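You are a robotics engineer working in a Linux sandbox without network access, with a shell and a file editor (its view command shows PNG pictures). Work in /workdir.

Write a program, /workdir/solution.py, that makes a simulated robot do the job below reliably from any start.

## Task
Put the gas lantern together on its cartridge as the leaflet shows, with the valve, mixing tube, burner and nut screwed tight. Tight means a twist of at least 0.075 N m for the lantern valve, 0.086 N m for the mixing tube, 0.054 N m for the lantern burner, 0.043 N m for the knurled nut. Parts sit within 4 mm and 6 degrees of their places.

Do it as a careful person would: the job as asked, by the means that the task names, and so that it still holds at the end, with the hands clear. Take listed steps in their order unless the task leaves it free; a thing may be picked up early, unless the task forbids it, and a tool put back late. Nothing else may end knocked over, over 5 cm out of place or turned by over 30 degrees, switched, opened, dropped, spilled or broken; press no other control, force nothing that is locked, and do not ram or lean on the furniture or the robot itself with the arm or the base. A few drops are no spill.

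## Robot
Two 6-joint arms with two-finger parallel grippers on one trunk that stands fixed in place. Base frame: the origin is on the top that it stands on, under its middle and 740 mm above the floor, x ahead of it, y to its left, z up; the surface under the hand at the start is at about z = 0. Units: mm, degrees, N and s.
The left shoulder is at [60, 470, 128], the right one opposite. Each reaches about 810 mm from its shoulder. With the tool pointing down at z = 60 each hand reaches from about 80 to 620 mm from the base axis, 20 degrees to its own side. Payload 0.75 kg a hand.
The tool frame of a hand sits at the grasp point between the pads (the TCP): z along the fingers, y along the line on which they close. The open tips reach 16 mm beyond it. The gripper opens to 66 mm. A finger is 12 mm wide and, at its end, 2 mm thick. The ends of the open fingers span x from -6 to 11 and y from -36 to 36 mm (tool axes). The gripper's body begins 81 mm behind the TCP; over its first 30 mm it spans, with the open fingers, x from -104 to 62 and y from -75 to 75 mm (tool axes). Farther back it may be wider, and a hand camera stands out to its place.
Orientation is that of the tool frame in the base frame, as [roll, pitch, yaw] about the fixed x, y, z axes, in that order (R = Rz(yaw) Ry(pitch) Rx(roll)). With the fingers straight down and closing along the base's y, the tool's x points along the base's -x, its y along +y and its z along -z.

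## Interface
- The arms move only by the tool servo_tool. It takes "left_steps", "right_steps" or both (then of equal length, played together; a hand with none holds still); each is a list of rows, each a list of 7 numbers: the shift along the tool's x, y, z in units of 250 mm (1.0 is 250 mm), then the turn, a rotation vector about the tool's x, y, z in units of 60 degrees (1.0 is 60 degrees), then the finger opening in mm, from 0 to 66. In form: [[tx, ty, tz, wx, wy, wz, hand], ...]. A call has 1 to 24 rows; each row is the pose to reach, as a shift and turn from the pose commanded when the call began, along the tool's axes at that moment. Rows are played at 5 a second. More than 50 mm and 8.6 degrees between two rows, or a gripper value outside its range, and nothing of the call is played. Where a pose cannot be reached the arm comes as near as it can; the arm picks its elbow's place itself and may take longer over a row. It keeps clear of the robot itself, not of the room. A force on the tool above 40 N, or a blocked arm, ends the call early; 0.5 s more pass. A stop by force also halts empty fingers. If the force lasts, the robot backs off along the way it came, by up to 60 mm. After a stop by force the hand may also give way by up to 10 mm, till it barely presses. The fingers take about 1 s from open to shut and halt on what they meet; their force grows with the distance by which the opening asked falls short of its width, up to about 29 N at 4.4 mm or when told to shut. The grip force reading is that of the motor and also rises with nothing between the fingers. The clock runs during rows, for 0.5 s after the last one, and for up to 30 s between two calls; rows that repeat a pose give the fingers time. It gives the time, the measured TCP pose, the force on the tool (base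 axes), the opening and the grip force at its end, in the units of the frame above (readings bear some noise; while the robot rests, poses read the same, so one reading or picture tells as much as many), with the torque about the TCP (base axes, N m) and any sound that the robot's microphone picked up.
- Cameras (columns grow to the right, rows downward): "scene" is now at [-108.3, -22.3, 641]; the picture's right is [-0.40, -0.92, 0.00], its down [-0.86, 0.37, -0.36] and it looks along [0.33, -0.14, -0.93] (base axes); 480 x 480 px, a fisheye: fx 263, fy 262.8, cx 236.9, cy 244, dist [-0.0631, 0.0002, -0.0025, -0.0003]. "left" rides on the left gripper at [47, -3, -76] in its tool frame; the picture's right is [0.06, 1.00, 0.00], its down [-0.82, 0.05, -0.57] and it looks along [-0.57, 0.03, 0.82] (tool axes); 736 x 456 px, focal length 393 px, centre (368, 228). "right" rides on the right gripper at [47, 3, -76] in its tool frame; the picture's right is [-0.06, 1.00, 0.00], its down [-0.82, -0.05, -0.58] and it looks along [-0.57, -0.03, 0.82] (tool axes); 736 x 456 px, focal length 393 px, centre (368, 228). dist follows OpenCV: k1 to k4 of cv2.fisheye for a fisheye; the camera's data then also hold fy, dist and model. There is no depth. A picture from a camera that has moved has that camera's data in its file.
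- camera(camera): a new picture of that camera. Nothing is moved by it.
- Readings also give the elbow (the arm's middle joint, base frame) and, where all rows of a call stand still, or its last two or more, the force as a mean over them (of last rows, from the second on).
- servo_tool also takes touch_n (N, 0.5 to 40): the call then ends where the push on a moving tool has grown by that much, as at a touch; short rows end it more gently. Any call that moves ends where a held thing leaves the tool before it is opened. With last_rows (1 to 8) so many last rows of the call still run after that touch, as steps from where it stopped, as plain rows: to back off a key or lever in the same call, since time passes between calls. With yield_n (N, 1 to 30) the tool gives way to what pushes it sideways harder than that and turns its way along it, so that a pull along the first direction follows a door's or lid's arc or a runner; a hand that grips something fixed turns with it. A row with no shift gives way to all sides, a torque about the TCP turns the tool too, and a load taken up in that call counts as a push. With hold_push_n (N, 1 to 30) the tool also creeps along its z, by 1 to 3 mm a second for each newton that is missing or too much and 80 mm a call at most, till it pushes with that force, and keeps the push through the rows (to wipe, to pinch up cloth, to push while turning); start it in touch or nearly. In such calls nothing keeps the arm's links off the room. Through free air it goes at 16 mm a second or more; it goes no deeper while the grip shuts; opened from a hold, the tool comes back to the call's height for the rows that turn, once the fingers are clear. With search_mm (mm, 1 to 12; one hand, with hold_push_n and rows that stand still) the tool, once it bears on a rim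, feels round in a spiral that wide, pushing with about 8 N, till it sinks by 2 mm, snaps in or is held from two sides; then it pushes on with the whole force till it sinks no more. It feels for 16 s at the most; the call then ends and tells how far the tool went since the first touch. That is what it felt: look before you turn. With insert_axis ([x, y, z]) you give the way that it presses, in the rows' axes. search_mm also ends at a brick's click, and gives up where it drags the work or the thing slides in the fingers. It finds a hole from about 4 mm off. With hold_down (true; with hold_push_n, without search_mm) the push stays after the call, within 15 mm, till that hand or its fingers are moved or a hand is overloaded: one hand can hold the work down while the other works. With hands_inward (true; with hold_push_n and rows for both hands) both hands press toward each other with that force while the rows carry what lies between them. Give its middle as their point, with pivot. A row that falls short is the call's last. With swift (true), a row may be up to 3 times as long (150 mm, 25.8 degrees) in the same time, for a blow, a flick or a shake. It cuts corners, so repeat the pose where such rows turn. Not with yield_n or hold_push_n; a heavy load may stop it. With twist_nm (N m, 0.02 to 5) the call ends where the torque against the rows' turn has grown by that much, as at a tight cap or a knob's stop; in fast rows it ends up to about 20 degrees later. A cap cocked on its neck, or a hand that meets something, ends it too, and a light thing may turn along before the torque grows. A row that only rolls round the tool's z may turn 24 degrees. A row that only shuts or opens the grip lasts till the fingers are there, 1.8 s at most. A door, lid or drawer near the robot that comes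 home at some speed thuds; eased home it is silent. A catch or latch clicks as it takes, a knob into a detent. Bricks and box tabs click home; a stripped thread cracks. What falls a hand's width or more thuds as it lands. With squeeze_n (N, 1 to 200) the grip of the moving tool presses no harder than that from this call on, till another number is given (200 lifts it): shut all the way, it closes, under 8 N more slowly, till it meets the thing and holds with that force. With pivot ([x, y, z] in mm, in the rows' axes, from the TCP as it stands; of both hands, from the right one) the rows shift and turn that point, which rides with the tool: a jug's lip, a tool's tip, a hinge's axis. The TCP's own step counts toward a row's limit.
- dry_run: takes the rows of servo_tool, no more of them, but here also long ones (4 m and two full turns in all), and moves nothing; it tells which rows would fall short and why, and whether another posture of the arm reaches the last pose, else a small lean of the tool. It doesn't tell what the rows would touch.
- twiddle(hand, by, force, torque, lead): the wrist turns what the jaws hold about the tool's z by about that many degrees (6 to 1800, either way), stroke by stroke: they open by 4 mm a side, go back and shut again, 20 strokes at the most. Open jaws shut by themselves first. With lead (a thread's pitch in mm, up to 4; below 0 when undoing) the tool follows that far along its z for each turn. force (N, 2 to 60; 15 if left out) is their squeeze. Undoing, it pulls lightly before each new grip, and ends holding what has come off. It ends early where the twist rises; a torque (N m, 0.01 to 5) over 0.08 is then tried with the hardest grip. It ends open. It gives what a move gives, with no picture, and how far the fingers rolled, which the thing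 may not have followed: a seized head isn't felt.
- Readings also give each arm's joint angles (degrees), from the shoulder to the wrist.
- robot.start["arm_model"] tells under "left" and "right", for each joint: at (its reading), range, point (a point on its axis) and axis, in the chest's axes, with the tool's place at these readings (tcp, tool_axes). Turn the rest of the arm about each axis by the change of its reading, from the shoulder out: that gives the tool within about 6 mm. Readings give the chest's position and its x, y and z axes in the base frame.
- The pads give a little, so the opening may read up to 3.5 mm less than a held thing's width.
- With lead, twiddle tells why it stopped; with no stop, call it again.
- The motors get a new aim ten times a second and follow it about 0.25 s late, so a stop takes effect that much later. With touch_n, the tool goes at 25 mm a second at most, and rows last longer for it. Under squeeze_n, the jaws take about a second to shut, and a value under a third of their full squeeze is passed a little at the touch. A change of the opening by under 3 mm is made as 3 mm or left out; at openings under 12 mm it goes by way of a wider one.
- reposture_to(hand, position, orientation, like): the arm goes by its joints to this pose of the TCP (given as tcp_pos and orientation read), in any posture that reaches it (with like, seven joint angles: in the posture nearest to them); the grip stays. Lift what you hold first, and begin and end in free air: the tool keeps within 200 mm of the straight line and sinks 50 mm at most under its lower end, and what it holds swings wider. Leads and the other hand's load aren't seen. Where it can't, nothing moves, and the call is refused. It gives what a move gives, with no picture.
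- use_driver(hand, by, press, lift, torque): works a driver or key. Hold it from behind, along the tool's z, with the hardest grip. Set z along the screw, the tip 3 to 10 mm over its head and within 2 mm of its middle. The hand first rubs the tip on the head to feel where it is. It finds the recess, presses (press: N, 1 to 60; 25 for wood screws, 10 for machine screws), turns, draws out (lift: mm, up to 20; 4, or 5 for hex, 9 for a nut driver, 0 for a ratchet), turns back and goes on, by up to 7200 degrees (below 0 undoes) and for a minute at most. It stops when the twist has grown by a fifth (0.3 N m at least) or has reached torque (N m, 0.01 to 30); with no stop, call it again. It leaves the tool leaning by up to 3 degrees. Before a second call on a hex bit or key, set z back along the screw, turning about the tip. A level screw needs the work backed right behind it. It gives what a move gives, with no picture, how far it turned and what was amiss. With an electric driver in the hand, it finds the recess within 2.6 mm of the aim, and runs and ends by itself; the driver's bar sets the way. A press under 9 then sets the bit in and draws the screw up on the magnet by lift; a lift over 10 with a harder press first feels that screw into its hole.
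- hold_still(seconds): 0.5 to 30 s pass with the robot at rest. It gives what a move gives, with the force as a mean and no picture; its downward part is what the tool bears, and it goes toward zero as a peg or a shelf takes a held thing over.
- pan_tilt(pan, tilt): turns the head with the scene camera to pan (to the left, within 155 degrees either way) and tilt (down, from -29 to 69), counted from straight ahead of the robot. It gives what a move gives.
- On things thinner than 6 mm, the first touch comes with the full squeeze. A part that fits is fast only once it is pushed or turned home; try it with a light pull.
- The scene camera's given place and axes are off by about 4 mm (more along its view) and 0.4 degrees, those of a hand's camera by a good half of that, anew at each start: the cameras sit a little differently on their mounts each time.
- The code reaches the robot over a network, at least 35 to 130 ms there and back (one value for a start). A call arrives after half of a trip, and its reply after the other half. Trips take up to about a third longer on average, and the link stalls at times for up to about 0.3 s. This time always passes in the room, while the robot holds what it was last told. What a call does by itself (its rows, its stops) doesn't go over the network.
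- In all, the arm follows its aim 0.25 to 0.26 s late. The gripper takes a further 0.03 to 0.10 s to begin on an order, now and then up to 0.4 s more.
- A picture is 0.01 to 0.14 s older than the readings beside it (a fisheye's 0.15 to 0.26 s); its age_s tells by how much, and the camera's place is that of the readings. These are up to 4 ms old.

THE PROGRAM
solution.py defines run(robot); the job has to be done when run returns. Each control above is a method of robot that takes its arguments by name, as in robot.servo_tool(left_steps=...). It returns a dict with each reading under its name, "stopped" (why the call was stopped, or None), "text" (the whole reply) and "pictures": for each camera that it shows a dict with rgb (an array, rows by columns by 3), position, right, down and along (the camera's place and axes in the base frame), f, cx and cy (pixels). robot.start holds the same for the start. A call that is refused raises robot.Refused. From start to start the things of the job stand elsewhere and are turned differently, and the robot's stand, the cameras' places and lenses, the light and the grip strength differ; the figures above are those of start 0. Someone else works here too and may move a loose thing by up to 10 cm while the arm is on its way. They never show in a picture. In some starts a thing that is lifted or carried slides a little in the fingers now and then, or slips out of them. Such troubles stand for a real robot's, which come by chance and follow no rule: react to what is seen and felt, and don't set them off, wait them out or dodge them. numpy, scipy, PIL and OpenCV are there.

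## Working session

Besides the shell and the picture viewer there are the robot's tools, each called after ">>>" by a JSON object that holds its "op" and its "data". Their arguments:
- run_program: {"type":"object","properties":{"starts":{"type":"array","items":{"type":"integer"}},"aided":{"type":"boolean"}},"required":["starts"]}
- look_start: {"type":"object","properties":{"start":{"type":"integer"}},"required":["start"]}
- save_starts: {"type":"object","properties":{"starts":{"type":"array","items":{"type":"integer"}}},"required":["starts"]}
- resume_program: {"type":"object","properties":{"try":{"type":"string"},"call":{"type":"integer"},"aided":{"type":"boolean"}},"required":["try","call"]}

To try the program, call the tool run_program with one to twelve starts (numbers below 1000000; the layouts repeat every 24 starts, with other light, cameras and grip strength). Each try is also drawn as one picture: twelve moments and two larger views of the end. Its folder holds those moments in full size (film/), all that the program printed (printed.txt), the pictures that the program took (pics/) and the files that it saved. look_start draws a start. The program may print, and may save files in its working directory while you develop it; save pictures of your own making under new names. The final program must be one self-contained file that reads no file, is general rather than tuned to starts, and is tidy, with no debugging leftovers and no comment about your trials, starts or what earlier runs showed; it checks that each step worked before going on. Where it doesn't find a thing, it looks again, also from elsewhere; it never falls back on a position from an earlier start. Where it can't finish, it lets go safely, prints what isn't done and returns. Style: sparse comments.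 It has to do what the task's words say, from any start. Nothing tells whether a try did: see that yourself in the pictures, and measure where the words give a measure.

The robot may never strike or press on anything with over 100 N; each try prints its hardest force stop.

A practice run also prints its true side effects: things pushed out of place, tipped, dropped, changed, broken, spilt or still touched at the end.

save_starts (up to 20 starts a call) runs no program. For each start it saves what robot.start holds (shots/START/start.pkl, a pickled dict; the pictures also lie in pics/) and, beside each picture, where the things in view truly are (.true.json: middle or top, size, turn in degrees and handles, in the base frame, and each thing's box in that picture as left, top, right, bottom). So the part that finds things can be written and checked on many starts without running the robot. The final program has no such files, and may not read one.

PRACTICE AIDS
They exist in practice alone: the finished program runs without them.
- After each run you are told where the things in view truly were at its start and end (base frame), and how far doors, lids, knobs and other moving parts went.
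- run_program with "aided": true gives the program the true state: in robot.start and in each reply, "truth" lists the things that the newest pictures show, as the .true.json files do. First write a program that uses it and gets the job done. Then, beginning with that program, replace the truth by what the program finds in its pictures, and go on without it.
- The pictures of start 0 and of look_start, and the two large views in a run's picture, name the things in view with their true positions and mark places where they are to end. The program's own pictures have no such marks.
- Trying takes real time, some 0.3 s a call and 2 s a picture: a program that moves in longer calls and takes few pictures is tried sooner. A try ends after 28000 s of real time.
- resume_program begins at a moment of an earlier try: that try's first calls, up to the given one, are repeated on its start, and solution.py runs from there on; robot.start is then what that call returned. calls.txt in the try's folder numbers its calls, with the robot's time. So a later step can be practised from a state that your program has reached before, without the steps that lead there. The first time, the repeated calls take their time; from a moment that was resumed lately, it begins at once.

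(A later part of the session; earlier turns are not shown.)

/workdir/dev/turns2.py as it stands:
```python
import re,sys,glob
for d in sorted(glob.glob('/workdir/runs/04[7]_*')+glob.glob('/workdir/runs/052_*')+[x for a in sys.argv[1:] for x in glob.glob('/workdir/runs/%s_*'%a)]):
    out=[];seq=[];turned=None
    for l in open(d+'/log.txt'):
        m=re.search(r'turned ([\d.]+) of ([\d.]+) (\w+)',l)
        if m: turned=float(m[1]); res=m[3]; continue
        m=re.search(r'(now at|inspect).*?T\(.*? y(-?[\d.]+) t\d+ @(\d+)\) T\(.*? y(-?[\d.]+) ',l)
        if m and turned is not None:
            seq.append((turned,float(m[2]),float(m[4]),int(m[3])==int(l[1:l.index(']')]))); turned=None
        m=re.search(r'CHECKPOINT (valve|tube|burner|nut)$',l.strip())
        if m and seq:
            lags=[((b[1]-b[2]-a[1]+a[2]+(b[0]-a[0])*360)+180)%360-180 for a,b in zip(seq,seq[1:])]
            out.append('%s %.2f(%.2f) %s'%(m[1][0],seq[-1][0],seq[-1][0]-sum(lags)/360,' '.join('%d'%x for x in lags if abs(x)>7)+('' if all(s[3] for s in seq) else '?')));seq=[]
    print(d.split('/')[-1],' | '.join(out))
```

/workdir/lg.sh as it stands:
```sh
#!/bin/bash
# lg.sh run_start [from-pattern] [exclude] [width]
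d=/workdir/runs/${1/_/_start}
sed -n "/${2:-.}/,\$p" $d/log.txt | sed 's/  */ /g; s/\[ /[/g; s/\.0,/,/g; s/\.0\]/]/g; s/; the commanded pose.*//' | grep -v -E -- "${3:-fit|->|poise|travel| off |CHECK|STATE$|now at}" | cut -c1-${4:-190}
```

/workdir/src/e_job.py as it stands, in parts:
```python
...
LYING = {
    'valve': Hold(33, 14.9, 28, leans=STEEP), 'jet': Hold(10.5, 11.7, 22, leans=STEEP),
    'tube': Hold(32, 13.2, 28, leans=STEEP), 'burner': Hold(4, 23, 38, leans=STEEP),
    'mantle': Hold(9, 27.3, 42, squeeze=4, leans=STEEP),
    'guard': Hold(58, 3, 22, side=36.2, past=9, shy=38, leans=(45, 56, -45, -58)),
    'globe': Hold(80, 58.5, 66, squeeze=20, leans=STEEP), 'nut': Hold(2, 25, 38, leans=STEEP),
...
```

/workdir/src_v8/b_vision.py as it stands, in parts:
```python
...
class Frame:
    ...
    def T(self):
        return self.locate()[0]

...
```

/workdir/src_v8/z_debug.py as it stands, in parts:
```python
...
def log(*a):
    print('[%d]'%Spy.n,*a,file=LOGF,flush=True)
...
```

>>> {"op": "run_program", "data": {"starts": [130,122,131,67,68,69,70,71,72,73,74,82], "aided": true}}

```text
start 130: the program ran to its end; ended at 1481 s after 686 calls; force stops 0; side effects: none; picture: runs/056_start130/film.png
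truly, at the start (base frame, mm): globe seat middle [290.0, -355.0, 8.0], turned 128.0 degrees; mesh mantle middle [191.0, -416.0, 15.0], turned 66.0 degrees; wire guard middle [63.0, 116.0, 36.0], turned 81.0 degrees; glass globe middle [-5.0, 229.0, 50.0], turned 97.0 degrees; heat shield middle [217.0, 22.0, 7.0], turned 86.0 degrees; lantern hood middle [225.0, 190.0, 13.0], turned 122.0 degrees; lantern valve middle [232.0, -250.0, 22.0], turned 66.0 degrees; mixing tube middle [21.0, -286.0, 28.0], turned 104.0 degrees; lantern burner middle [-33.0, -268.0, 47.0], turned 114.0 degrees; knurled nut middle [322.0, -10.0, 10.0], turned 52.0 degrees
truly, at the end (base frame, mm): globe seat middle [126.0, -97.0, 124.0], turned 173.0 degrees; wire guard middle [126.0, -98.0, 155.0], turned 126.0 degrees; glass globe middle [126.0, -97.0, 169.0], turned 64.0 degrees; lantern hood middle [126.0, -97.0, 237.0], turned 80.0 degrees; lantern burner middle [126.0, -97.0, 212.0], turned 129.0 degrees; knurled nut middle [126.0, -97.0, 259.0], turned 57.0 degrees; jet holder middle [27.0, -229.0, 6.0], turned 78.0 degrees; gas cartridge middle [117.0, -96.0, 48.0], turned 88.0 degrees
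mantle: it slid in the fingers
globe: out of reach
The lantern is put together.

start 122: the program ran to its end; ended at 1508 s after 713 calls; force stops 0; side effects: none; picture: runs/056_start122/film.png
truly, at the start (base frame, mm): globe seat middle [12.0, 214.0, 8.0], turned -75.0 degrees; mesh mantle middle [102.0, 313.0, 15.0], turned -57.0 degrees; wire guard middle [241.0, -128.0, 36.0], turned -112.0 degrees; glass globe middle [251.0, -295.0, 50.0], turned -66.0 degrees; heat shield middle [129.0, -80.0, 7.0], turned -103.0 degrees; lantern hood middle [87.0, -234.0, 13.0], turned -61.0 degrees; lantern valve middle [-13.0, 113.0, 22.0], turned -70.0 degrees; mixing tube middle [265.0, 229.0, 28.0], turned -63.0 degrees; lantern burner middle [236.0, 337.0, 47.0], turned -77.0 degrees; knurled nut middle [22.0, -134.0, 10.0], turned -103.0 degrees; lantern leaflet middle [462.0, -255.0, 133.0], turned -102.0 degrees; gas cartridge middle [178.0, 50.0, 48.0], turned -90.0 degrees; jet holder middle [190.0, 199.0, 6.0], turned -101.0 degrees
truly, at the end (base frame, mm): globe seat middle [175.0, 51.0, 124.0], turned -54.0 degrees; wire guard middle [176.0, 50.0, 155.0], turned -110.0 degrees; glass globe middle [175.0, 52.0, 169.0], turned -32.0 degrees; lantern hood middle [175.0, 50.0, 237.0], turned -83.0 degrees; mixing tube middle [175.0, 50.0, 147.0], turned -134.0 degrees; knurled nut middle [175.0, 50.0, 259.0], turned -139.0 degrees; lantern leaflet middle [462.0, -255.0, 133.0], turned -102.0 degrees; jet holder middle [190.0, 199.0, 6.0], turned -101.0 degrees
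burner: stopped in row 6 (left hand): the held thing left the tool; the commanded pose is now the measured one
The lantern is put together.

start 131: the program ran to its end; ended at 1521 s after 717 calls; force stops 0; side effects: none; picture: runs/056_start131/film.png
truly, at the start (base frame, mm): globe seat middle [92.0, 274.0, 8.0], turned -82.0 degrees; mesh mantle middle [180.0, 257.0, 15.0], turned -84.0 degrees; wire guard middle [253.0, -174.0, 36.0], turned -113.0 degrees; glass globe middle [233.0, -283.0, 50.0], turned -125.0 degrees; heat shield middle [142.0, -128.0, 7.0], turned -78.0 degrees; lantern hood middle [51.0, -299.0, 13.0], turned -107.0 degrees; lantern valve middle [41.0, 183.0, 22.0], turned -74.0 degrees; mixing tube middle [365.0, 68.0, 28.0], turned -62.0 degrees; lantern burner middle [201.0, 328.0, 47.0], turned -75.0 degrees; knurled nut middle [14.0, -129.0, 10.0], turned -113.0 degrees; gas cartridge middle [178.0, 0.0, 48.0], turned -90.0 degrees; lantern leaflet middle [457.0, -321.0, 133.0], turned -96.0 degrees; jet holder middle [201.0, 193.0, 6.0], turned -111.0 degrees
truly, at the end (base frame, mm): globe seat middle [172.0, -4.0, 124.0], turned -26.0 degrees; wire guard middle [171.0, -3.0, 155.0], turned -111.0 degrees; glass globe middle [171.0, -4.0, 169.0], turned -96.0 degrees; lantern hood middle [171.0, -3.0, 237.0], turned 132.0 degrees; mixing tube middle [171.0, -4.0, 147.0], turned -108.0 degrees; knurled nut middle [171.0, -4.0, 259.0], turned -150.0 degrees; lantern leaflet middle [457.0, -321.0, 133.0], turned -96.0 degrees; jet holder middle [201.0, 193.0, 6.0], turned -111.0 degrees
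The lantern is put together.

start 67: the program ran to its end; ended at 1459 s after 681 calls; force stops 0; side effects: none; picture: runs/056_start67/film.png
truly, at the start (base frame, mm): globe seat middle [28.0, 255.0, 8.0], turned -110.0 degrees; mesh mantle middle [183.0, 262.0, 15.0], turned -100.0 degrees; wire guard middle [265.0, -127.0, 36.0], turned -97.0 degrees; glass globe middle [230.0, -293.0, 50.0], turned -60.0 degrees; heat shield middle [128.0, -184.0, 7.0], turned -99.0 degrees; lantern hood middle [21.0, -301.0, 13.0], turned -72.0 degrees; lantern valve middle [-24.0, 129.0, 22.0], turned -96.0 degrees; mixing tube middle [250.0, 170.0, 28.0], turned -63.0 degrees; lantern burner middle [324.0, 242.0, 47.0], turned -78.0 degrees; knurled nut middle [56.0, -210.0, 10.0], turned -95.0 degrees; lantern leaflet middle [462.0, -353.0, 133.0], turned -96.0 degrees; gas cartridge middle [178.0, 0.0, 48.0], turned -90.0 degrees; jet holder middle [188.0, 166.0, 6.0], turned -83.0 degrees
truly, at the end (base frame, mm): globe seat middle [178.0, 7.0, 124.0], turned -94.0 degrees; wire guard middle [179.0, 8.0, 155.0], turned -81.0 degrees; glass globe middle [178.0, 7.0, 169.0], turned -31.0 degrees; lantern hood middle [178.0, 6.0, 237.0], turned 155.0 degrees; knurled nut middle [178.0, 6.0, 259.0], turned -135.0 degrees; lantern leaflet middle [462.0, -353.0, 133.0], turned -96.0 degrees; jet holder middle [188.0, 167.0, 6.0], turned -83.0 degrees
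The lantern is put together.

start 68: the program ran to its end; ended at 1379 s after 658 calls; force stops 0; side effects: none; picture: runs/056_start68/film.png
truly, at the start (base frame, mm): globe seat middle [31.0, 298.0, 8.0], turned -124.0 degrees; mesh mantle middle [170.0, 277.0, 15.0], turned -106.0 degrees; wire guard middle [298.0, -154.0, 36.0], turned -114.0 degrees; glass globe middle [288.0, -286.0, 50.0], turned -74.0 degrees; heat shield middle [168.0, -125.0, 7.0], turned -92.0 degrees; lantern hood middle [129.0, -284.0, 13.0], turned -102.0 degrees; lantern valve middle [85.0, 188.0, 22.0], turned -84.0 degrees; mixing tube middle [328.0, 130.0, 28.0], turned -63.0 degrees; lantern burner middle [219.0, 258.0, 47.0], turned -67.0 degrees; knurled nut middle [75.0, -128.0, 10.0], turned -86.0 degrees; lantern leaflet middle [496.0, -314.0, 133.0], turned -85.0 degrees; gas cartridge middle [178.0, 0.0, 48.0], turned -90.0 degrees; jet holder middle [167.0, 133.0, 6.0], turned -125.0 degrees
truly, at the end (base frame, mm): globe seat middle [169.0, 4.0, 124.0], turned -111.0 degrees; wire guard middle [170.0, 2.0, 155.0], turned -135.0 degrees; glass globe middle [170.0, 4.0, 169.0], turned -36.0 degrees; lantern hood middle [169.0, 4.0, 237.0], turned -53.0 degrees; knurled nut middle [169.0, 4.0, 259.0], turned -117.0 degrees; lantern leaflet middle [496.0, -314.0, 133.0], turned -85.0 degrees; jet holder middle [167.0, 133.0, 6.0], turned -125.0 degrees
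tube: it is not where it was
The lantern is put together.

start 69: the program ran to its end; ended at 1485 s after 714 calls; force stops 0; side effects: none; picture: runs/056_start69/film.png
truly, at the start (base frame, mm): globe seat middle [80.0, 293.0, 8.0], turned -64.0 degrees; mesh mantle middle [295.0, 290.0, 15.0], turned -59.0 degrees; wire guard middle [263.0, -171.0, 36.0], turned -87.0 degrees; glass globe middle [281.0, -306.0, 50.0], turned -86.0 degrees; heat shield middle [175.0, -139.0, 7.0], turned -90.0 degrees; lantern hood middle [55.0, -270.0, 13.0], turned -95.0 degrees; lantern valve middle [55.0, 177.0, 22.0], turned -71.0 degrees; mixing tube middle [281.0, 71.0, 28.0], turned -99.0 degrees; lantern burner middle [383.0, 183.0, 47.0], turned -107.0 degrees; knurled nut middle [149.0, -241.0, 10.0], turned -85.0 degrees; lantern leaflet middle [447.0, -197.0, 133.0], turned -84.0 degrees; gas cartridge middle [178.0, 0.0, 48.0], turned -90.0 degrees; jet holder middle [128.0, 188.0, 6.0], turned -99.0 degrees
truly, at the end (base frame, mm): globe seat middle [169.0, -6.0, 124.0], turned -75.0 degrees; mesh mantle middle [168.0, -6.0, 199.0], turned -88.0 degrees; wire guard middle [167.0, -6.0, 155.0], turned -34.0 degrees; glass globe middle [168.0, -7.0, 169.0], turned -50.0 degrees; lantern hood middle [168.0, -6.0, 237.0], turned -66.0 degrees; mixing tube middle [168.0, -7.0, 147.0], turned 131.0 degrees; lantern burner middle [168.0, -7.0, 212.0], turned -150.0 degrees; knurled nut middle [168.0, -7.0, 259.0], turned -101.0 degrees; lantern leaflet middle [447.0, -197.0, 133.0], turned -84.0 degrees; jet holder middle [128.0, 188.0, 6.0], turned -99.0 degrees
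mantle: stopped in row 1 (left hand): the held thing left the tool; the commanded pose is now the measured one
The lantern is put together.

start 70: the program ran to its end; ended at 1645 s after 767 calls; force stops 0; side effects: none; picture: runs/056_start70/film.png
truly, at the start (base frame, mm): globe seat middle [6.0, 296.0, 8.0], turned -78.0 degrees; mesh mantle middle [108.0, 318.0, 15.0], turned -121.0 degrees; wire guard middle [248.0, -131.0, 36.0], turned -102.0 degrees; glass globe middle [275.0, -296.0, 50.0], turned -113.0 degrees; heat shield middle [127.0, -142.0, 7.0], turned -112.0 degrees; lantern hood middle [47.0, -270.0, 13.0], turned -92.0 degrees; lantern valve middle [45.0, 188.0, 22.0], turned -115.0 degrees; mixing tube middle [354.0, 58.0, 28.0], turned -96.0 degrees; lantern burner middle [195.0, 329.0, 47.0], turned -68.0 degrees; knurled nut middle [156.0, -259.0, 10.0], turned -110.0 degrees; lantern leaflet middle [467.0, -205.0, 133.0], turned -85.0 degrees; gas cartridge middle [178.0, 0.0, 48.0], turned -90.0 degrees; jet holder middle [241.0, 142.0, 6.0], turned -79.0 degrees
truly, at the end (base frame, mm): globe seat middle [169.0, 5.0, 124.0], turned -52.0 degrees; wire guard middle [168.0, 5.0, 155.0], turned -82.0 degrees; glass globe middle [168.0, 5.0, 169.0], turned -73.0 degrees; lantern hood middle [169.0, 6.0, 237.0], turned -62.0 degrees; knurled nut middle [169.0, 5.0, 259.0], turned -111.0 degrees; lantern leaflet middle [467.0, -205.0, 133.0], turned -85.0 degrees; jet holder middle [241.0, 142.0, 6.0], turned -79.0 degrees
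globe: it is not where it was
The lantern is put together.

start 71: the program ran to its end; ended at 1405 s after 672 calls; force stops 0; side effects: none; picture: runs/056_start71/film.png
truly, at the start (base frame, mm): globe seat middle [93.0, 308.0, 8.0], turned -83.0 degrees; mesh mantle middle [198.0, 297.0, 15.0], turned -112.0 degrees; wire guard middle [295.0, -164.0, 36.0], turned -83.0 degrees; glass globe middle [305.0, -280.0, 50.0], turned -52.0 degrees; heat shield middle [178.0, -197.0, 7.0], turned -75.0 degrees; lantern hood middle [17.0, -282.0, 13.0], turned -122.0 degrees; lantern valve middle [41.0, 172.0, 22.0], turned -108.0 degrees; mixing tube middle [345.0, 44.0, 28.0], turned -121.0 degrees; lantern burner middle [329.0, 167.0, 47.0], turned -107.0 degrees; knurled nut middle [5.0, -134.0, 10.0], turned -81.0 degrees; lantern leaflet middle [483.0, -351.0, 133.0], turned -93.0 degrees; gas cartridge middle [178.0, 0.0, 48.0], turned -90.0 degrees; jet holder middle [178.0, 209.0, 6.0], turned -81.0 degrees
truly, at the end (base frame, mm): globe seat middle [171.0, 9.0, 124.0], turned -71.0 degrees; wire guard middle [171.0, 9.0, 155.0], turned -98.0 degrees; glass globe middle [172.0, 8.0, 169.0], turned -17.0 degrees; lantern hood middle [171.0, 9.0, 237.0], turned 148.0 degrees; knurled nut middle [171.0, 9.0, 259.0], turned -120.0 degrees; lantern leaflet middle [483.0, -351.0, 133.0], turned -93.0 degrees; jet holder middle [178.0, 210.0, 6.0], turned -81.0 degrees
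burner: stopped in row 5 (left hand): the held thing left the tool; the commanded pose is now the measured one
The lantern is put together.

start 72: the program ran to its end; ended at 1516 s after 731 calls; force stops 0; side effects: none; picture: runs/056_start72/film.png
truly, at the start (base frame, mm): globe seat middle [1.0, 225.0, 8.0], turned -90.0 degrees; mesh mantle middle [272.0, 276.0, 15.0], turned -87.0 degrees; wire guard middle [267.0, -214.0, 36.0], turned -82.0 degrees; glass globe middle [265.0, -318.0, 50.0], turned -88.0 degrees; heat shield middle [125.0, -134.0, 7.0], turned -90.0 degrees; lantern hood middle [150.0, -314.0, 13.0], turned -77.0 degrees; lantern valve middle [93.0, 201.0, 22.0], turned -87.0 degrees; mixing tube middle [265.0, 188.0, 28.0], turned -87.0 degrees; lantern burner middle [356.0, 257.0, 47.0], turned -89.0 degrees; knurled nut middle [13.0, -180.0, 10.0], turned -110.0 degrees; lantern leaflet middle [433.0, -369.0, 133.0], turned -89.0 degrees; gas cartridge middle [178.0, 0.0, 48.0], turned -90.0 degrees; jet holder middle [169.0, 204.0, 6.0], turned -77.0 degrees
truly, at the end (base frame, mm): globe seat middle [171.0, 3.0, 124.0], turned -70.0 degrees; wire guard middle [172.0, 3.0, 155.0], turned -85.0 degrees; glass globe middle [170.0, 3.0, 169.0], turned -51.0 degrees; lantern hood middle [170.0, 3.0, 237.0], turned -144.0 degrees; knurled nut middle [170.0, 3.0, 259.0], turned -156.0 degrees; lantern leaflet middle [433.0, -369.0, 133.0], turned -89.0 degrees; jet holder middle [169.0, 204.0, 6.0], turned -77.0 degrees
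shield: it is not where it was
The lantern is put together.

start 73: the program ran to its end; ended at 1581 s after 731 calls; force stops 0; side effects: none; picture: runs/056_start73/film.png
truly, at the start (base frame, mm): globe seat middle [85.0, 311.0, 8.0], turned -91.0 degrees; mesh mantle middle [234.0, 211.0, 15.0], turned -96.0 degrees; wire guard middle [264.0, -137.0, 36.0], turned -88.0 degrees; glass globe middle [211.0, -285.0, 50.0], turned -59.0 degrees; heat shield middle [121.0, -165.0, 7.0], turned -87.0 degrees; lantern hood middle [5.0, -291.0, 13.0], turned -85.0 degrees; lantern valve middle [87.0, 164.0, 22.0], turned -79.0 degrees; mixing tube middle [278.0, 149.0, 28.0], turned -63.0 degrees; lantern burner middle [385.0, 172.0, 47.0], turned -90.0 degrees; knurled nut middle [0.0, -161.0, 10.0], turned -101.0 degrees; lantern leaflet middle [452.0, -227.0, 133.0], turned -80.0 degrees; gas cartridge middle [178.0, 0.0, 48.0], turned -90.0 degrees; jet holder middle [165.0, 122.0, 6.0], turned -96.0 degrees
truly, at the end (base frame, mm): globe seat middle [176.0, 5.0, 124.0], turned -74.0 degrees; wire guard middle [177.0, 6.0, 155.0], turned -49.0 degrees; glass globe middle [176.0, 5.0, 169.0], turned -35.0 degrees; lantern hood middle [175.0, 6.0, 237.0], turned 168.0 degrees; knurled nut middle [175.0, 5.0, 259.0], turned -140.0 degrees; lantern leaflet middle [452.0, -227.0, 133.0], turned -80.0 degrees; jet holder middle [165.0, 122.0, 6.0], turned -96.0 degrees
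The lantern is put together.

start 74: the program ran to its end; ended at 1530 s after 718 calls; force stops 0; side effects: none; picture: runs/056_start74/film.png
truly, at the start (base frame, mm): globe seat middle [12.0, 214.0, 8.0], turned -75.0 degrees; mesh mantle middle [102.0, 313.0, 15.0], turned -57.0 degrees; wire guard middle [241.0, -128.0, 36.0], turned -112.0 degrees; glass globe middle [251.0, -295.0, 50.0], turned -66.0 degrees; heat shield middle [129.0, -80.0, 7.0], turned -103.0 degrees; lantern hood middle [87.0, -234.0, 13.0], turned -61.0 degrees; lantern valve middle [-13.0, 113.0, 22.0], turned -70.0 degrees; mixing tube middle [265.0, 229.0, 28.0], turned -63.0 degrees; lantern burner middle [237.0, 337.0, 47.0], turned -77.0 degrees; knurled nut middle [22.0, -134.0, 10.0], turned -103.0 degrees; lantern leaflet middle [462.0, -256.0, 133.0], turned -102.0 degrees; gas cartridge middle [178.0, 50.0, 48.0], turned -90.0 degrees; jet holder middle [190.0, 199.0, 6.0], turned -101.0 degrees
truly, at the end (base frame, mm): globe seat middle [173.0, 52.0, 124.0], turned 152.0 degrees; wire guard middle [174.0, 51.0, 155.0], turned -112.0 degrees; glass globe middle [173.0, 52.0, 169.0], turned -27.0 degrees; lantern hood middle [175.0, 52.0, 237.0], turned -87.0 degrees; mixing tube middle [174.0, 52.0, 147.0], turned -143.0 degrees; knurled nut middle [174.0, 52.0, 259.0], turned -141.0 degrees; lantern leaflet middle [462.0, -256.0, 133.0], turned -102.0 degrees; jet holder middle [190.0, 199.0, 6.0], turned -101.0 degrees
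shield: it is not where it was
The lantern is put together.

start 82: the program ran to its end; ended at 1565 s after 737 calls; force stops 0; side effects: none; picture: runs/056_start82/film.png
truly, at the start (base frame, mm): globe seat middle [290.0, -355.0, 8.0], turned 128.0 degrees; mesh mantle middle [191.0, -416.0, 15.0], turned 66.0 degrees; wire guard middle [63.0, 116.0, 36.0], turned 81.0 degrees; glass globe middle [-5.0, 229.0, 50.0], turned 97.0 degrees; heat shield middle [217.0, 22.0, 7.0], turned 86.0 degrees; lantern hood middle [225.0, 190.0, 13.0], turned 122.0 degrees; lantern valve middle [232.0, -250.0, 22.0], turned 66.0 degrees; mixing tube middle [21.0, -286.0, 28.0], turned 104.0 degrees; lantern burner middle [-33.0, -268.0, 47.0], turned 114.0 degrees; knurled nut middle [322.0, -10.0, 10.0], turned 52.0 degrees
truly, at the end (base frame, mm): globe seat middle [131.0, -102.0, 124.0], turned 129.0 degrees; wire guard middle [131.0, -103.0, 155.0], turned 127.0 degrees; glass globe middle [131.0, -101.0, 169.0], turned 65.0 degrees; lantern hood middle [131.0, -102.0, 237.0], turned 82.0 degrees; lantern burner middle [130.0, -102.0, 212.0], turned 137.0 degrees; knurled nut middle [130.0, -102.0, 259.0], turned 68.0 degrees; jet holder middle [28.0, -230.0, 6.0], turned 78.0 degrees; gas cartridge middle [122.0, -101.0, 48.0], turned 88.0 degrees
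The lantern is put together.
```

```bash
cd /workdir; ./lg.sh 056_130 'CHECKPOINT burner$' 'fit (seat|tube|cart|valve|burner)|-> (seat|tube|cart|valve|burner)|travel| off |miss' 190 | sed '/CHECKPOINT mantle$/q' | head -50; echo ...; ./lg.sh 056_130 'CHECKPOINT guard$' | sed '/CHECKPOINT globe$/q' | head -14
```

```text
[366] CHECKPOINT burner
[366] plan mantle 29.2 right [30. 157.23 79.6 ] 
[369] fit mantle score 0.54 n 165 share 1.00 d 170 (0.1s)
[369] fit mantle score 0.54 n 166 share 1.00 d 171 (0.0s)
[369] -> mantle True surprise 1.2 moved [-0.03 0.26 0.09] [0.04 -0.01 -0. ]
[371] fit mantle score 0.51 n 229 share 1.00 d 126 (0.1s)
[371] fit mantle score 0.51 n 231 share 1.00 d 126 (0.0s)
[371] -> mantle True surprise 0.4 moved [0.02 -0.06 -0.04] [0.02 -0.01 -0. ]
[372] poise [1.64 -2.53 0.38] [0.15 0.08 0.3 0.66 -0.1 -0.87]
[373] poise [1.7 -0.7 0.5] [0.03 0.09 0.27 0.21 -0.04 -0.36]
[375] poise [-2.02 0.35 -0.61] [-0.15 0.09 -0.3 -0.04 0.08 0.1 ]
[376] poise [-0.87 -0.03 0.15] [0.02 0.07 -0.06 -0.01 -0.14 0. ]
[377] poise [1.54 -0.48 0.06] [0.12 0.04 0.16 0.08 0.09 0.2 ]
[378] poise [0.42 0.12 0.56] [-0.01 -0. 0.14 0. -0.18 -0.12]
[381] closed [0.5 0.08 -0.03] width 27.8
[384] fit mantle score 0.60 n 203 share 0.77 d 110 (0.1s)
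[384] fit mantle score 0.60 n 203 share 0.76 d 111 (0.0s)
[384] -> mantle True surprise 0.2 moved [0.42 -0.27 -0.06] [-0.06 -0.16 -0. ]
[384] held [9.65 0.09 26.32] [-29.94 -0.08] width 27.8 T([202, -420] z[35, 65] y66.0 t0 @384)
[384] CHECKPOINT mantle_held
[384] vantage 0.96 [-64.72 -53.55 0. ] 0
[386] fit mantle score 0.63 n 204 share 0.76 d 111 (0.2s)
[386] fit mantle score 0.63 n 205 share 0.76 d 111 (0.1s)
[386] -> mantle True surprise 0.0 moved [0.01 -0.03 -0.01] [-0.01 -0.04 0. ]
[386] vantage True True foot [-64.28 -52.6 275.33] lag1 -1.2 q6 13.8 Mz 0.01 w 27.8 in [9.67 0.07 26.32] [-29.95 -0.04] T([63, -151] z[275, 305] y-12.0 t0 @386)
[389] fit mantle score 0.61 n 203 share 0.76 d 111 (0.1s)
[389] fit mantle score 0.61 n 202 share 0.76 d 111 (0.0s)
[389] -> mantle True surprise 0.2 moved [0.04 -0. -0.04] [-0.09 -0.04 0. ]
[390] poise [-1.01 0.29 -0.66] [-0.13 0.31 -0.13 -0.05 0.14 -0.22]
[391] poise [-1.3 -0.62 -1.06] [-0.26 0.29 -0.11 0.18 -0.15 -0.36]
[392] poise [0.67 1.19 0.98] [-0.01 0.29 0.06 0.14 0.32 -0.06]
[393] poise [0.47 -1. 0.04] [0.18 0.08 0.09 -0.16 -0.34 0.24]
[394] gate foot [0.68 3.24 252.24] lag1 0.4 q6 -1.1 Mz 0.0 w 27.8
[395] fit mantle score 0.50 n 202 share 0.78 d 108 (0.1s)
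[395] fit mantle score 0.50 n 204 share 0.78 d 108 (0.0s)
[395] -> mantle False surprise 162.7 moved [0. 0. 0.] [0. 0. 0.]
[395] TROUBLE mantle it slid in the fingers < assemble mount lower w [66, 27.8]
[396] truth T([128, -96] z[251, 285] y-10.0 t10 @396) T([119, -98] z[0, 95] y89.0 t0 @396)
[397] vantage 0.96 [-64.72 -53.55 0. ] 0
[399] fit mantle score 0.60 n 206 share 0.78 d 108 (0.1s)
[399] fit mantle score 0.60 n 206 share 0.78 d 108 (0.0s)
[399] -> mantle False surprise 153.5 moved [0. 0. 0.] [0. 0. 0.]
[399] -> mantle True surprise 19.2 moved [-0.48 -2.82 1.03] [-8.94 1.47 0.06]
[399] vantage True True foot [-64.61 -56.68 276.99] lag1 -0.8 q6 13.6 Mz 0.03 w 27.8 in [11.63 0.01 24.02] [-39.08 0.19] T([63, -153] z[275, 309] y-10.0 t9 @399)
[402] fit mantle score 0.66 n 202 share 0.78 d 108 (0.1s)
[402] -> mantle True surprise 0.1 moved [0.01 -0.02 0.02] [-0.11 0.03 -0. ]
[403] poise [-0.18 0. -0.14] [-0.09 0.22 -0.02 0.13 0.01 0.04]
[404] gate foot [1.22 2.62 251.11] lag1 0.3 q6 -1.6 Mz 0.0 w 27.8
[405] fit mantle score 0.55 n 203 share 0.80 d 105 (0.1s)
[405] fit mantle score 0.55 n 202 share 0.80 d 105 (0.0s)
...
[451] plan globe 31.1 right [45. 110.39 79.61] 
[457] hover miss [-0.69 -0.96 -1.99]
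[458] down miss [-0.38 0.56 0.58]
[464] closed [-0.4 0.27 3.28] width 58.5
[467] held [64.75 -0.36 72.3 ] [-46. 0.16] width 58.5 T([1, 211] z[31, 132] y97.0 t0 @467)
[467] vantage 0.40 [-28.84 -157.28 0. ] 0
[469] REPLY servo_tool ["right hand out of reach, approached as far as the arm can: row 3 (row 3: the arm can't take that pose from this posture; short by 5.0 mm and 0.0 degrees)"]
[470] truth T([91, -320] z[336, 438] y66.0 t1 @470) T([119, -98] z[0, 95] y89.0 t0 @468)
[470] vantage 0.40 [-28.84 -157.28 0. ] 0
[472] vantage True True foot [-28.7 -154.86 275.23] lag1 -0.1 q6 -3.0 Mz 0.04 w 58.5 in [64.22 -0.48 72.35] [-45.74 0.22] T([98, -254] z[275, 376] y66.0 t1 @472)
[481] gate foot [-0.02 1.4 183.19] lag1 0.4 q6 -1.8 Mz 0.01 w 58.5
[488] gate foot [-0.44 0.53 120.24] lag1 0.5 q6 -2.5 Mz 0.03 w 58.5
[490] rests foot [-0.37 0.91 119.39] lag1 0.6 q6 -2.7 Mz -0.02 w 58.5
[494] inspect [-0.05 -0.19 0.58] [0.05 0.43] T([128, -98] z[119, 219] y67.0 t0 @494) T([119, -98] z[0, 95] y89.0 t0 @494)
```

```bash
cd /workdir && cat > dev/sum.sh <<'E'
#!/bin/bash
# sum.sh batch : troubles and oddities
for d in /workdir/runs/$1_*; do s=${d##*start}; o=$(/workdir/lg.sh $1_$s . 'fit|->|poise|travel| off |CHECK|now at|miss' 130 | grep -E 'TROUBLE|truth|CAUGHT|GONE|WRONG|MISSING|LYING|regrip|REPLY|lay_out' | grep -v -E 'torque grew|held thing left the tool$' | sed 's/< assemble//; s/T(\[[^)]*z\[0, 95\].*//' | head -${2:-10}); g=$(awk '/ gate foot/{n++} END{print n}' $d/log.txt); echo "== $s gates $g"; [ -n "$o" ] && echo "$o"; done
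E
chmod +x dev/sum.sh; dev/sum.sh 056; python3 dev/turns2.py 056 | grep 056
```

```text
== 122 gates 16
[301] truth T([227, 238] z[-11, 29] y19.0 t97 @301) 
[308] STATE burner LYING [223.06 240.87]
== 130 gates 16
[395] TROUBLE mantle it slid in the fingers  mount lower w [66, 27.8]
[396] truth T([128, -96] z[251, 285] y-10.0 t10 @396) 
[469] REPLY servo_tool ["right hand out of reach, approached as far as the arm can: row 3 (row 3: the arm can't take that pose fro
[470] truth T([91, -320] z[336, 438] y66.0 t1 @470) 
== 131 gates 16
[136] CAUGHT UP jet -0.9801093421130628 [np.float64(0.44), np.float64(0.33), np.float64(0.67), np.float64(0.38), np.float64(0.33)]
== 67 gates 17
== 68 gates 16
[189] TROUBLE tube it is not where it was  mount take straddle confirm w [42.3, 66.1]
[190] truth T([281, 94] z[0, 55] y-64.0 t0 @190) 
== 69 gates 16
[57] STATE globe MISSING T([281, -306] z[0, 100] y-86.0 t0 @57)
[405] truth T([270, 273] z[-3, 31] y-41.0 t90 @405) 
[412] STATE mantle LYING [269.25 274.57]
== 70 gates 21
[61] STATE globe MISSING T([275, -296] z[0, 100] y-113.0 t0 @61)
[494] TROUBLE globe it is not where it was  mount take straddle confirm w [16.2, 66]
[495] truth T([275, -296] z[0, 100] y-113.0 t0 @495) 
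[522] CAUGHT UP globe -1.1752738569981729 [np.float64(0.27), np.float64(0.21), np.float64(0.28), np.float64(0.36), np.float64(0.22
== 71 gates 15
[284] truth T([328, 168] z[0, 94] y-106.0 t0 @284) 
== 72 gates 23
[502] CAUGHT UP globe -1.6293605794916617 [np.float64(0.27), np.float64(0.27), np.float64(0.43), np.float64(0.43), np.float64(0.25
[516] TROUBLE shield it is not where it was  mount take straddle confirm w [15.9, 38.1]
[517] truth T([38, -97] z[0, 14] y-90.0 t0 @517) 
== 73 gates 17
[605] regrip -5.231519942645264
== 74 gates 15
[508] TROUBLE shield it is not where it was  mount take straddle confirm w [16.4, 38]
[509] truth T([86, -135] z[0, 14] y-103.0 t0 @509) 
== 82 gates 15
056_start122 v 2.98(2.99)  | t 3.03(3.03)  | b 3.04(3.03)  | n 6.06(6.05) 
056_start130 v 3.06(2.98) 25 | t 3.03(3.04)  | b 3.02(2.99) 10 | n 6.03(6.02) 
056_start131 v 2.97(2.98)  | t 3.22(3.03) 59 9 | b 3.01(3.01)  | n 6.07(6.05) 
056_start67 v 2.97(2.98)  | t 3.02(3.03)  | b 3.01(3.00)  | n 6.08(6.06) 
056_start68 v 3.00(2.97)  | t 3.02(3.02)  | b 3.00(2.99)  | n 6.06(6.06) 
056_start69 v 2.98(2.97)  | t 3.03(3.02) 9 | b 3.00(2.99)  | n 6.05(6.05) 
056_start70 v 2.98(2.99)  | t 3.02(3.02)  | b 3.01(3.01)  | n 6.06(6.05) 7
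056_start71 v 2.99(2.99)  | t 3.02(3.02)  | b 3.00(2.99)  | n 6.08(6.07) 
056_start72 v 3.02(2.97) 16 | t 3.05(3.02) 12 | b 3.01(3.01)  | n 6.11(6.07) 13
056_start73 v 2.99(2.98)  | t 3.05(3.04)  | b 3.00(3.00)  | n 6.06(6.05) 
056_start74 v 2.99(2.98)  | t 3.33(2.96) 33 93 | b 3.04(3.04)  | n 6.07(6.05) 
056_start82 v 3.13(2.98) 23 13 14 | t 3.38(3.04) 42 70 10 | b 3.02(3.00) 8 | n 6.01(6.01) 
```

```bash
cd /workdir && for r in 056_74 056_82; do echo == $r; ./lg.sh $r 'CHECKPOINT tube_held' 'fit|->|poise|travel| off |miss|vantage|gate' 150 | sed '/CHECKPOINT tube$/q' | sed -n '/turned 2\./,$p' | cut -c1-140; done; grep -E 'twists' runs/056_start82/log.txt | head -4 | cut -c1-150;  grep -B12 'CHECKPOINT burner$' runs/056_start74/log.txt | grep -E 'twists|turned|inspect' | cut -c1-170
```

```text
== 056_74
[251] turned 2.18 of 3.2 free
[253] now at [-0.2 0.06 120.54] T([170, 51] z[120, 175] y179.0 t0 @253) T([178, 51] z[0, 95] y-89.0 t0 @253)
[258] closed [-0.25 -0.24 2. ] width 27.0
[263] REPLY servo_tool stopped in row 12 (left hand): the torque grew by the amount asked
[272] twists False [22.96 24.66 6.69] lag -0.38 foot [-0.29 -0.1 119.2 ] lag1 1.5 q6 -153.4 Mz 0.04 w 27.1
[274] stroke lag 0.01 foot [0.3 -0.34 119.17] lag1 0.5 q6 -153.4 Mz 0.02 w 27.1
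[276] turned 3.07 of 3.2 free
[278] now at [0.31 -0.51 119.25] T([170, 50] z[119, 174] y-109.0 t0 @278) T([179, 50] z[0, 95] y-90.0 t0 @278)
[294] closed [-0.32 0.53 3.96] width 26.8
[296] REPLY servo_tool stopped in row 22 (left hand): the torque grew by the amount asked
[298] REPLY servo_tool stopped in row 9 (left hand): the torque grew by the amount asked
[305] twists True [136.77 18.94 17.33] lag -0.59 foot [-1.17 -0.64 116.68] lag1 1.4 q6 73.6 Mz 0.01 w 26.0
[307] turned 3.33 of 3.2 tight
[309] inspect [0.11 -0.4 0.87] [0.2 -0.12] T([173, 51] z[119, 174] y-121.0 t0 @309) T([182, 49] z[0, 95] y-102.0 t0 @309)
[309] CHECKPOINT tube
== 056_82
[287] turned 2.18 of 3.2 free
[289] now at [0.07 0.07 120.29] T([129, -101] z[120, 175] y-12.0 t0 @289) T([121, -101] z[0, 95] y91.0 t0 @289)
[294] closed [-0.12 -0.7 -0.07] width 26.6
[299] stroke lag 0.36 foot [0.38 0.34 119.08] lag1 0.3 q6 149.6 Mz 0.03 w 27.0
[301] turned 3.06 of 3.2 free
[303] now at [-0.25 0.56 119.3 ] T([129, -101] z[119, 174] y73.0 t0 @303) T([121, -101] z[0, 95] y90.0 t0 @303)
[307] closed [-0. -0.29 0.25] width 26.6
[309] REPLY servo_tool stopped in row 23 (right hand): the torque grew by the amount asked
[318] twists False [122. 138.15 161.64] lag 1.00 foot [-0.21 0.88 116.7 ] lag1 1.3 q6 -64.9 Mz 0.13 w 26.3
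[320] turned 3.35 of 3.2 slips
[322] now at [-0.35 0.32 119.41] T([130, -101] z[119, 174] y37.0 t0 @322) T([121, -101] z[0, 95] y88.0 t0 @322)
[328] closed [0.09 -0.97 1.72] width 27.0
[330] REPLY servo_tool stopped in row 2 (right hand): the torque grew by the amount asked
[332] REPLY servo_tool stopped in row 12 (right hand): the torque grew by the amount asked
[339] twists True [97.8 111.24 110.46] lag 1.18 foot [0.26 1.12 117.49] lag1 1.4 q6 -155.2 Mz 0.1 w 26.3
[341] turned 3.38 of 3.2 tight
[343] inspect [-0.32 0.44 0.75] [0.08 -0.05] T([130, -102] z[119, 174] y37.0 t0 @343) T([121, -101] z[0, 95] y88.0 t0 @343)
[343] CHECKPOINT tube
[119] twists True [56.07 82.31 91.4 ] lag 0.82 foot [-0.05  0.33 84.88] lag1 1.3 q6 145.4 Mz 0.11 w 15.1
[141] twists True [87.54 73.54 83.97] lag 0.98 foot [ 0.65  0.35 84.65] lag1 1.3 q6 -154.4 Mz 0.1 w 15.1
[163] twists True [146.64 117.39 123.69] lag 1.21 foot [ 0.11  0.09 84.71] lag1 1.3 q6 -153.2 Mz 0.12 w 15.1
[318] twists False [122.   138.15 161.64] lag 1.00 foot [ -0.21   0.88 116.7 ] lag1 1.3 q6 -64.9 Mz 0.13 w 26.3
[383] twists True [143.17 120.08  90.87] lag -1.09 foot [  0.81  -0.12 166.22] lag1 1.5 q6 -143.5 Mz 0.12 w 23.2
[385]    turned 3.04 of 3.2 tight
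[387] inspect [ 0.06  0.03 -0.12] [-0.03  0.04] T([173.0, 52.0] z[165.0, 259.0] y-130.0 t0 @387) T([182.0, 50.0] z[0.0, 95.0] y-101.0 t0 @387)
```

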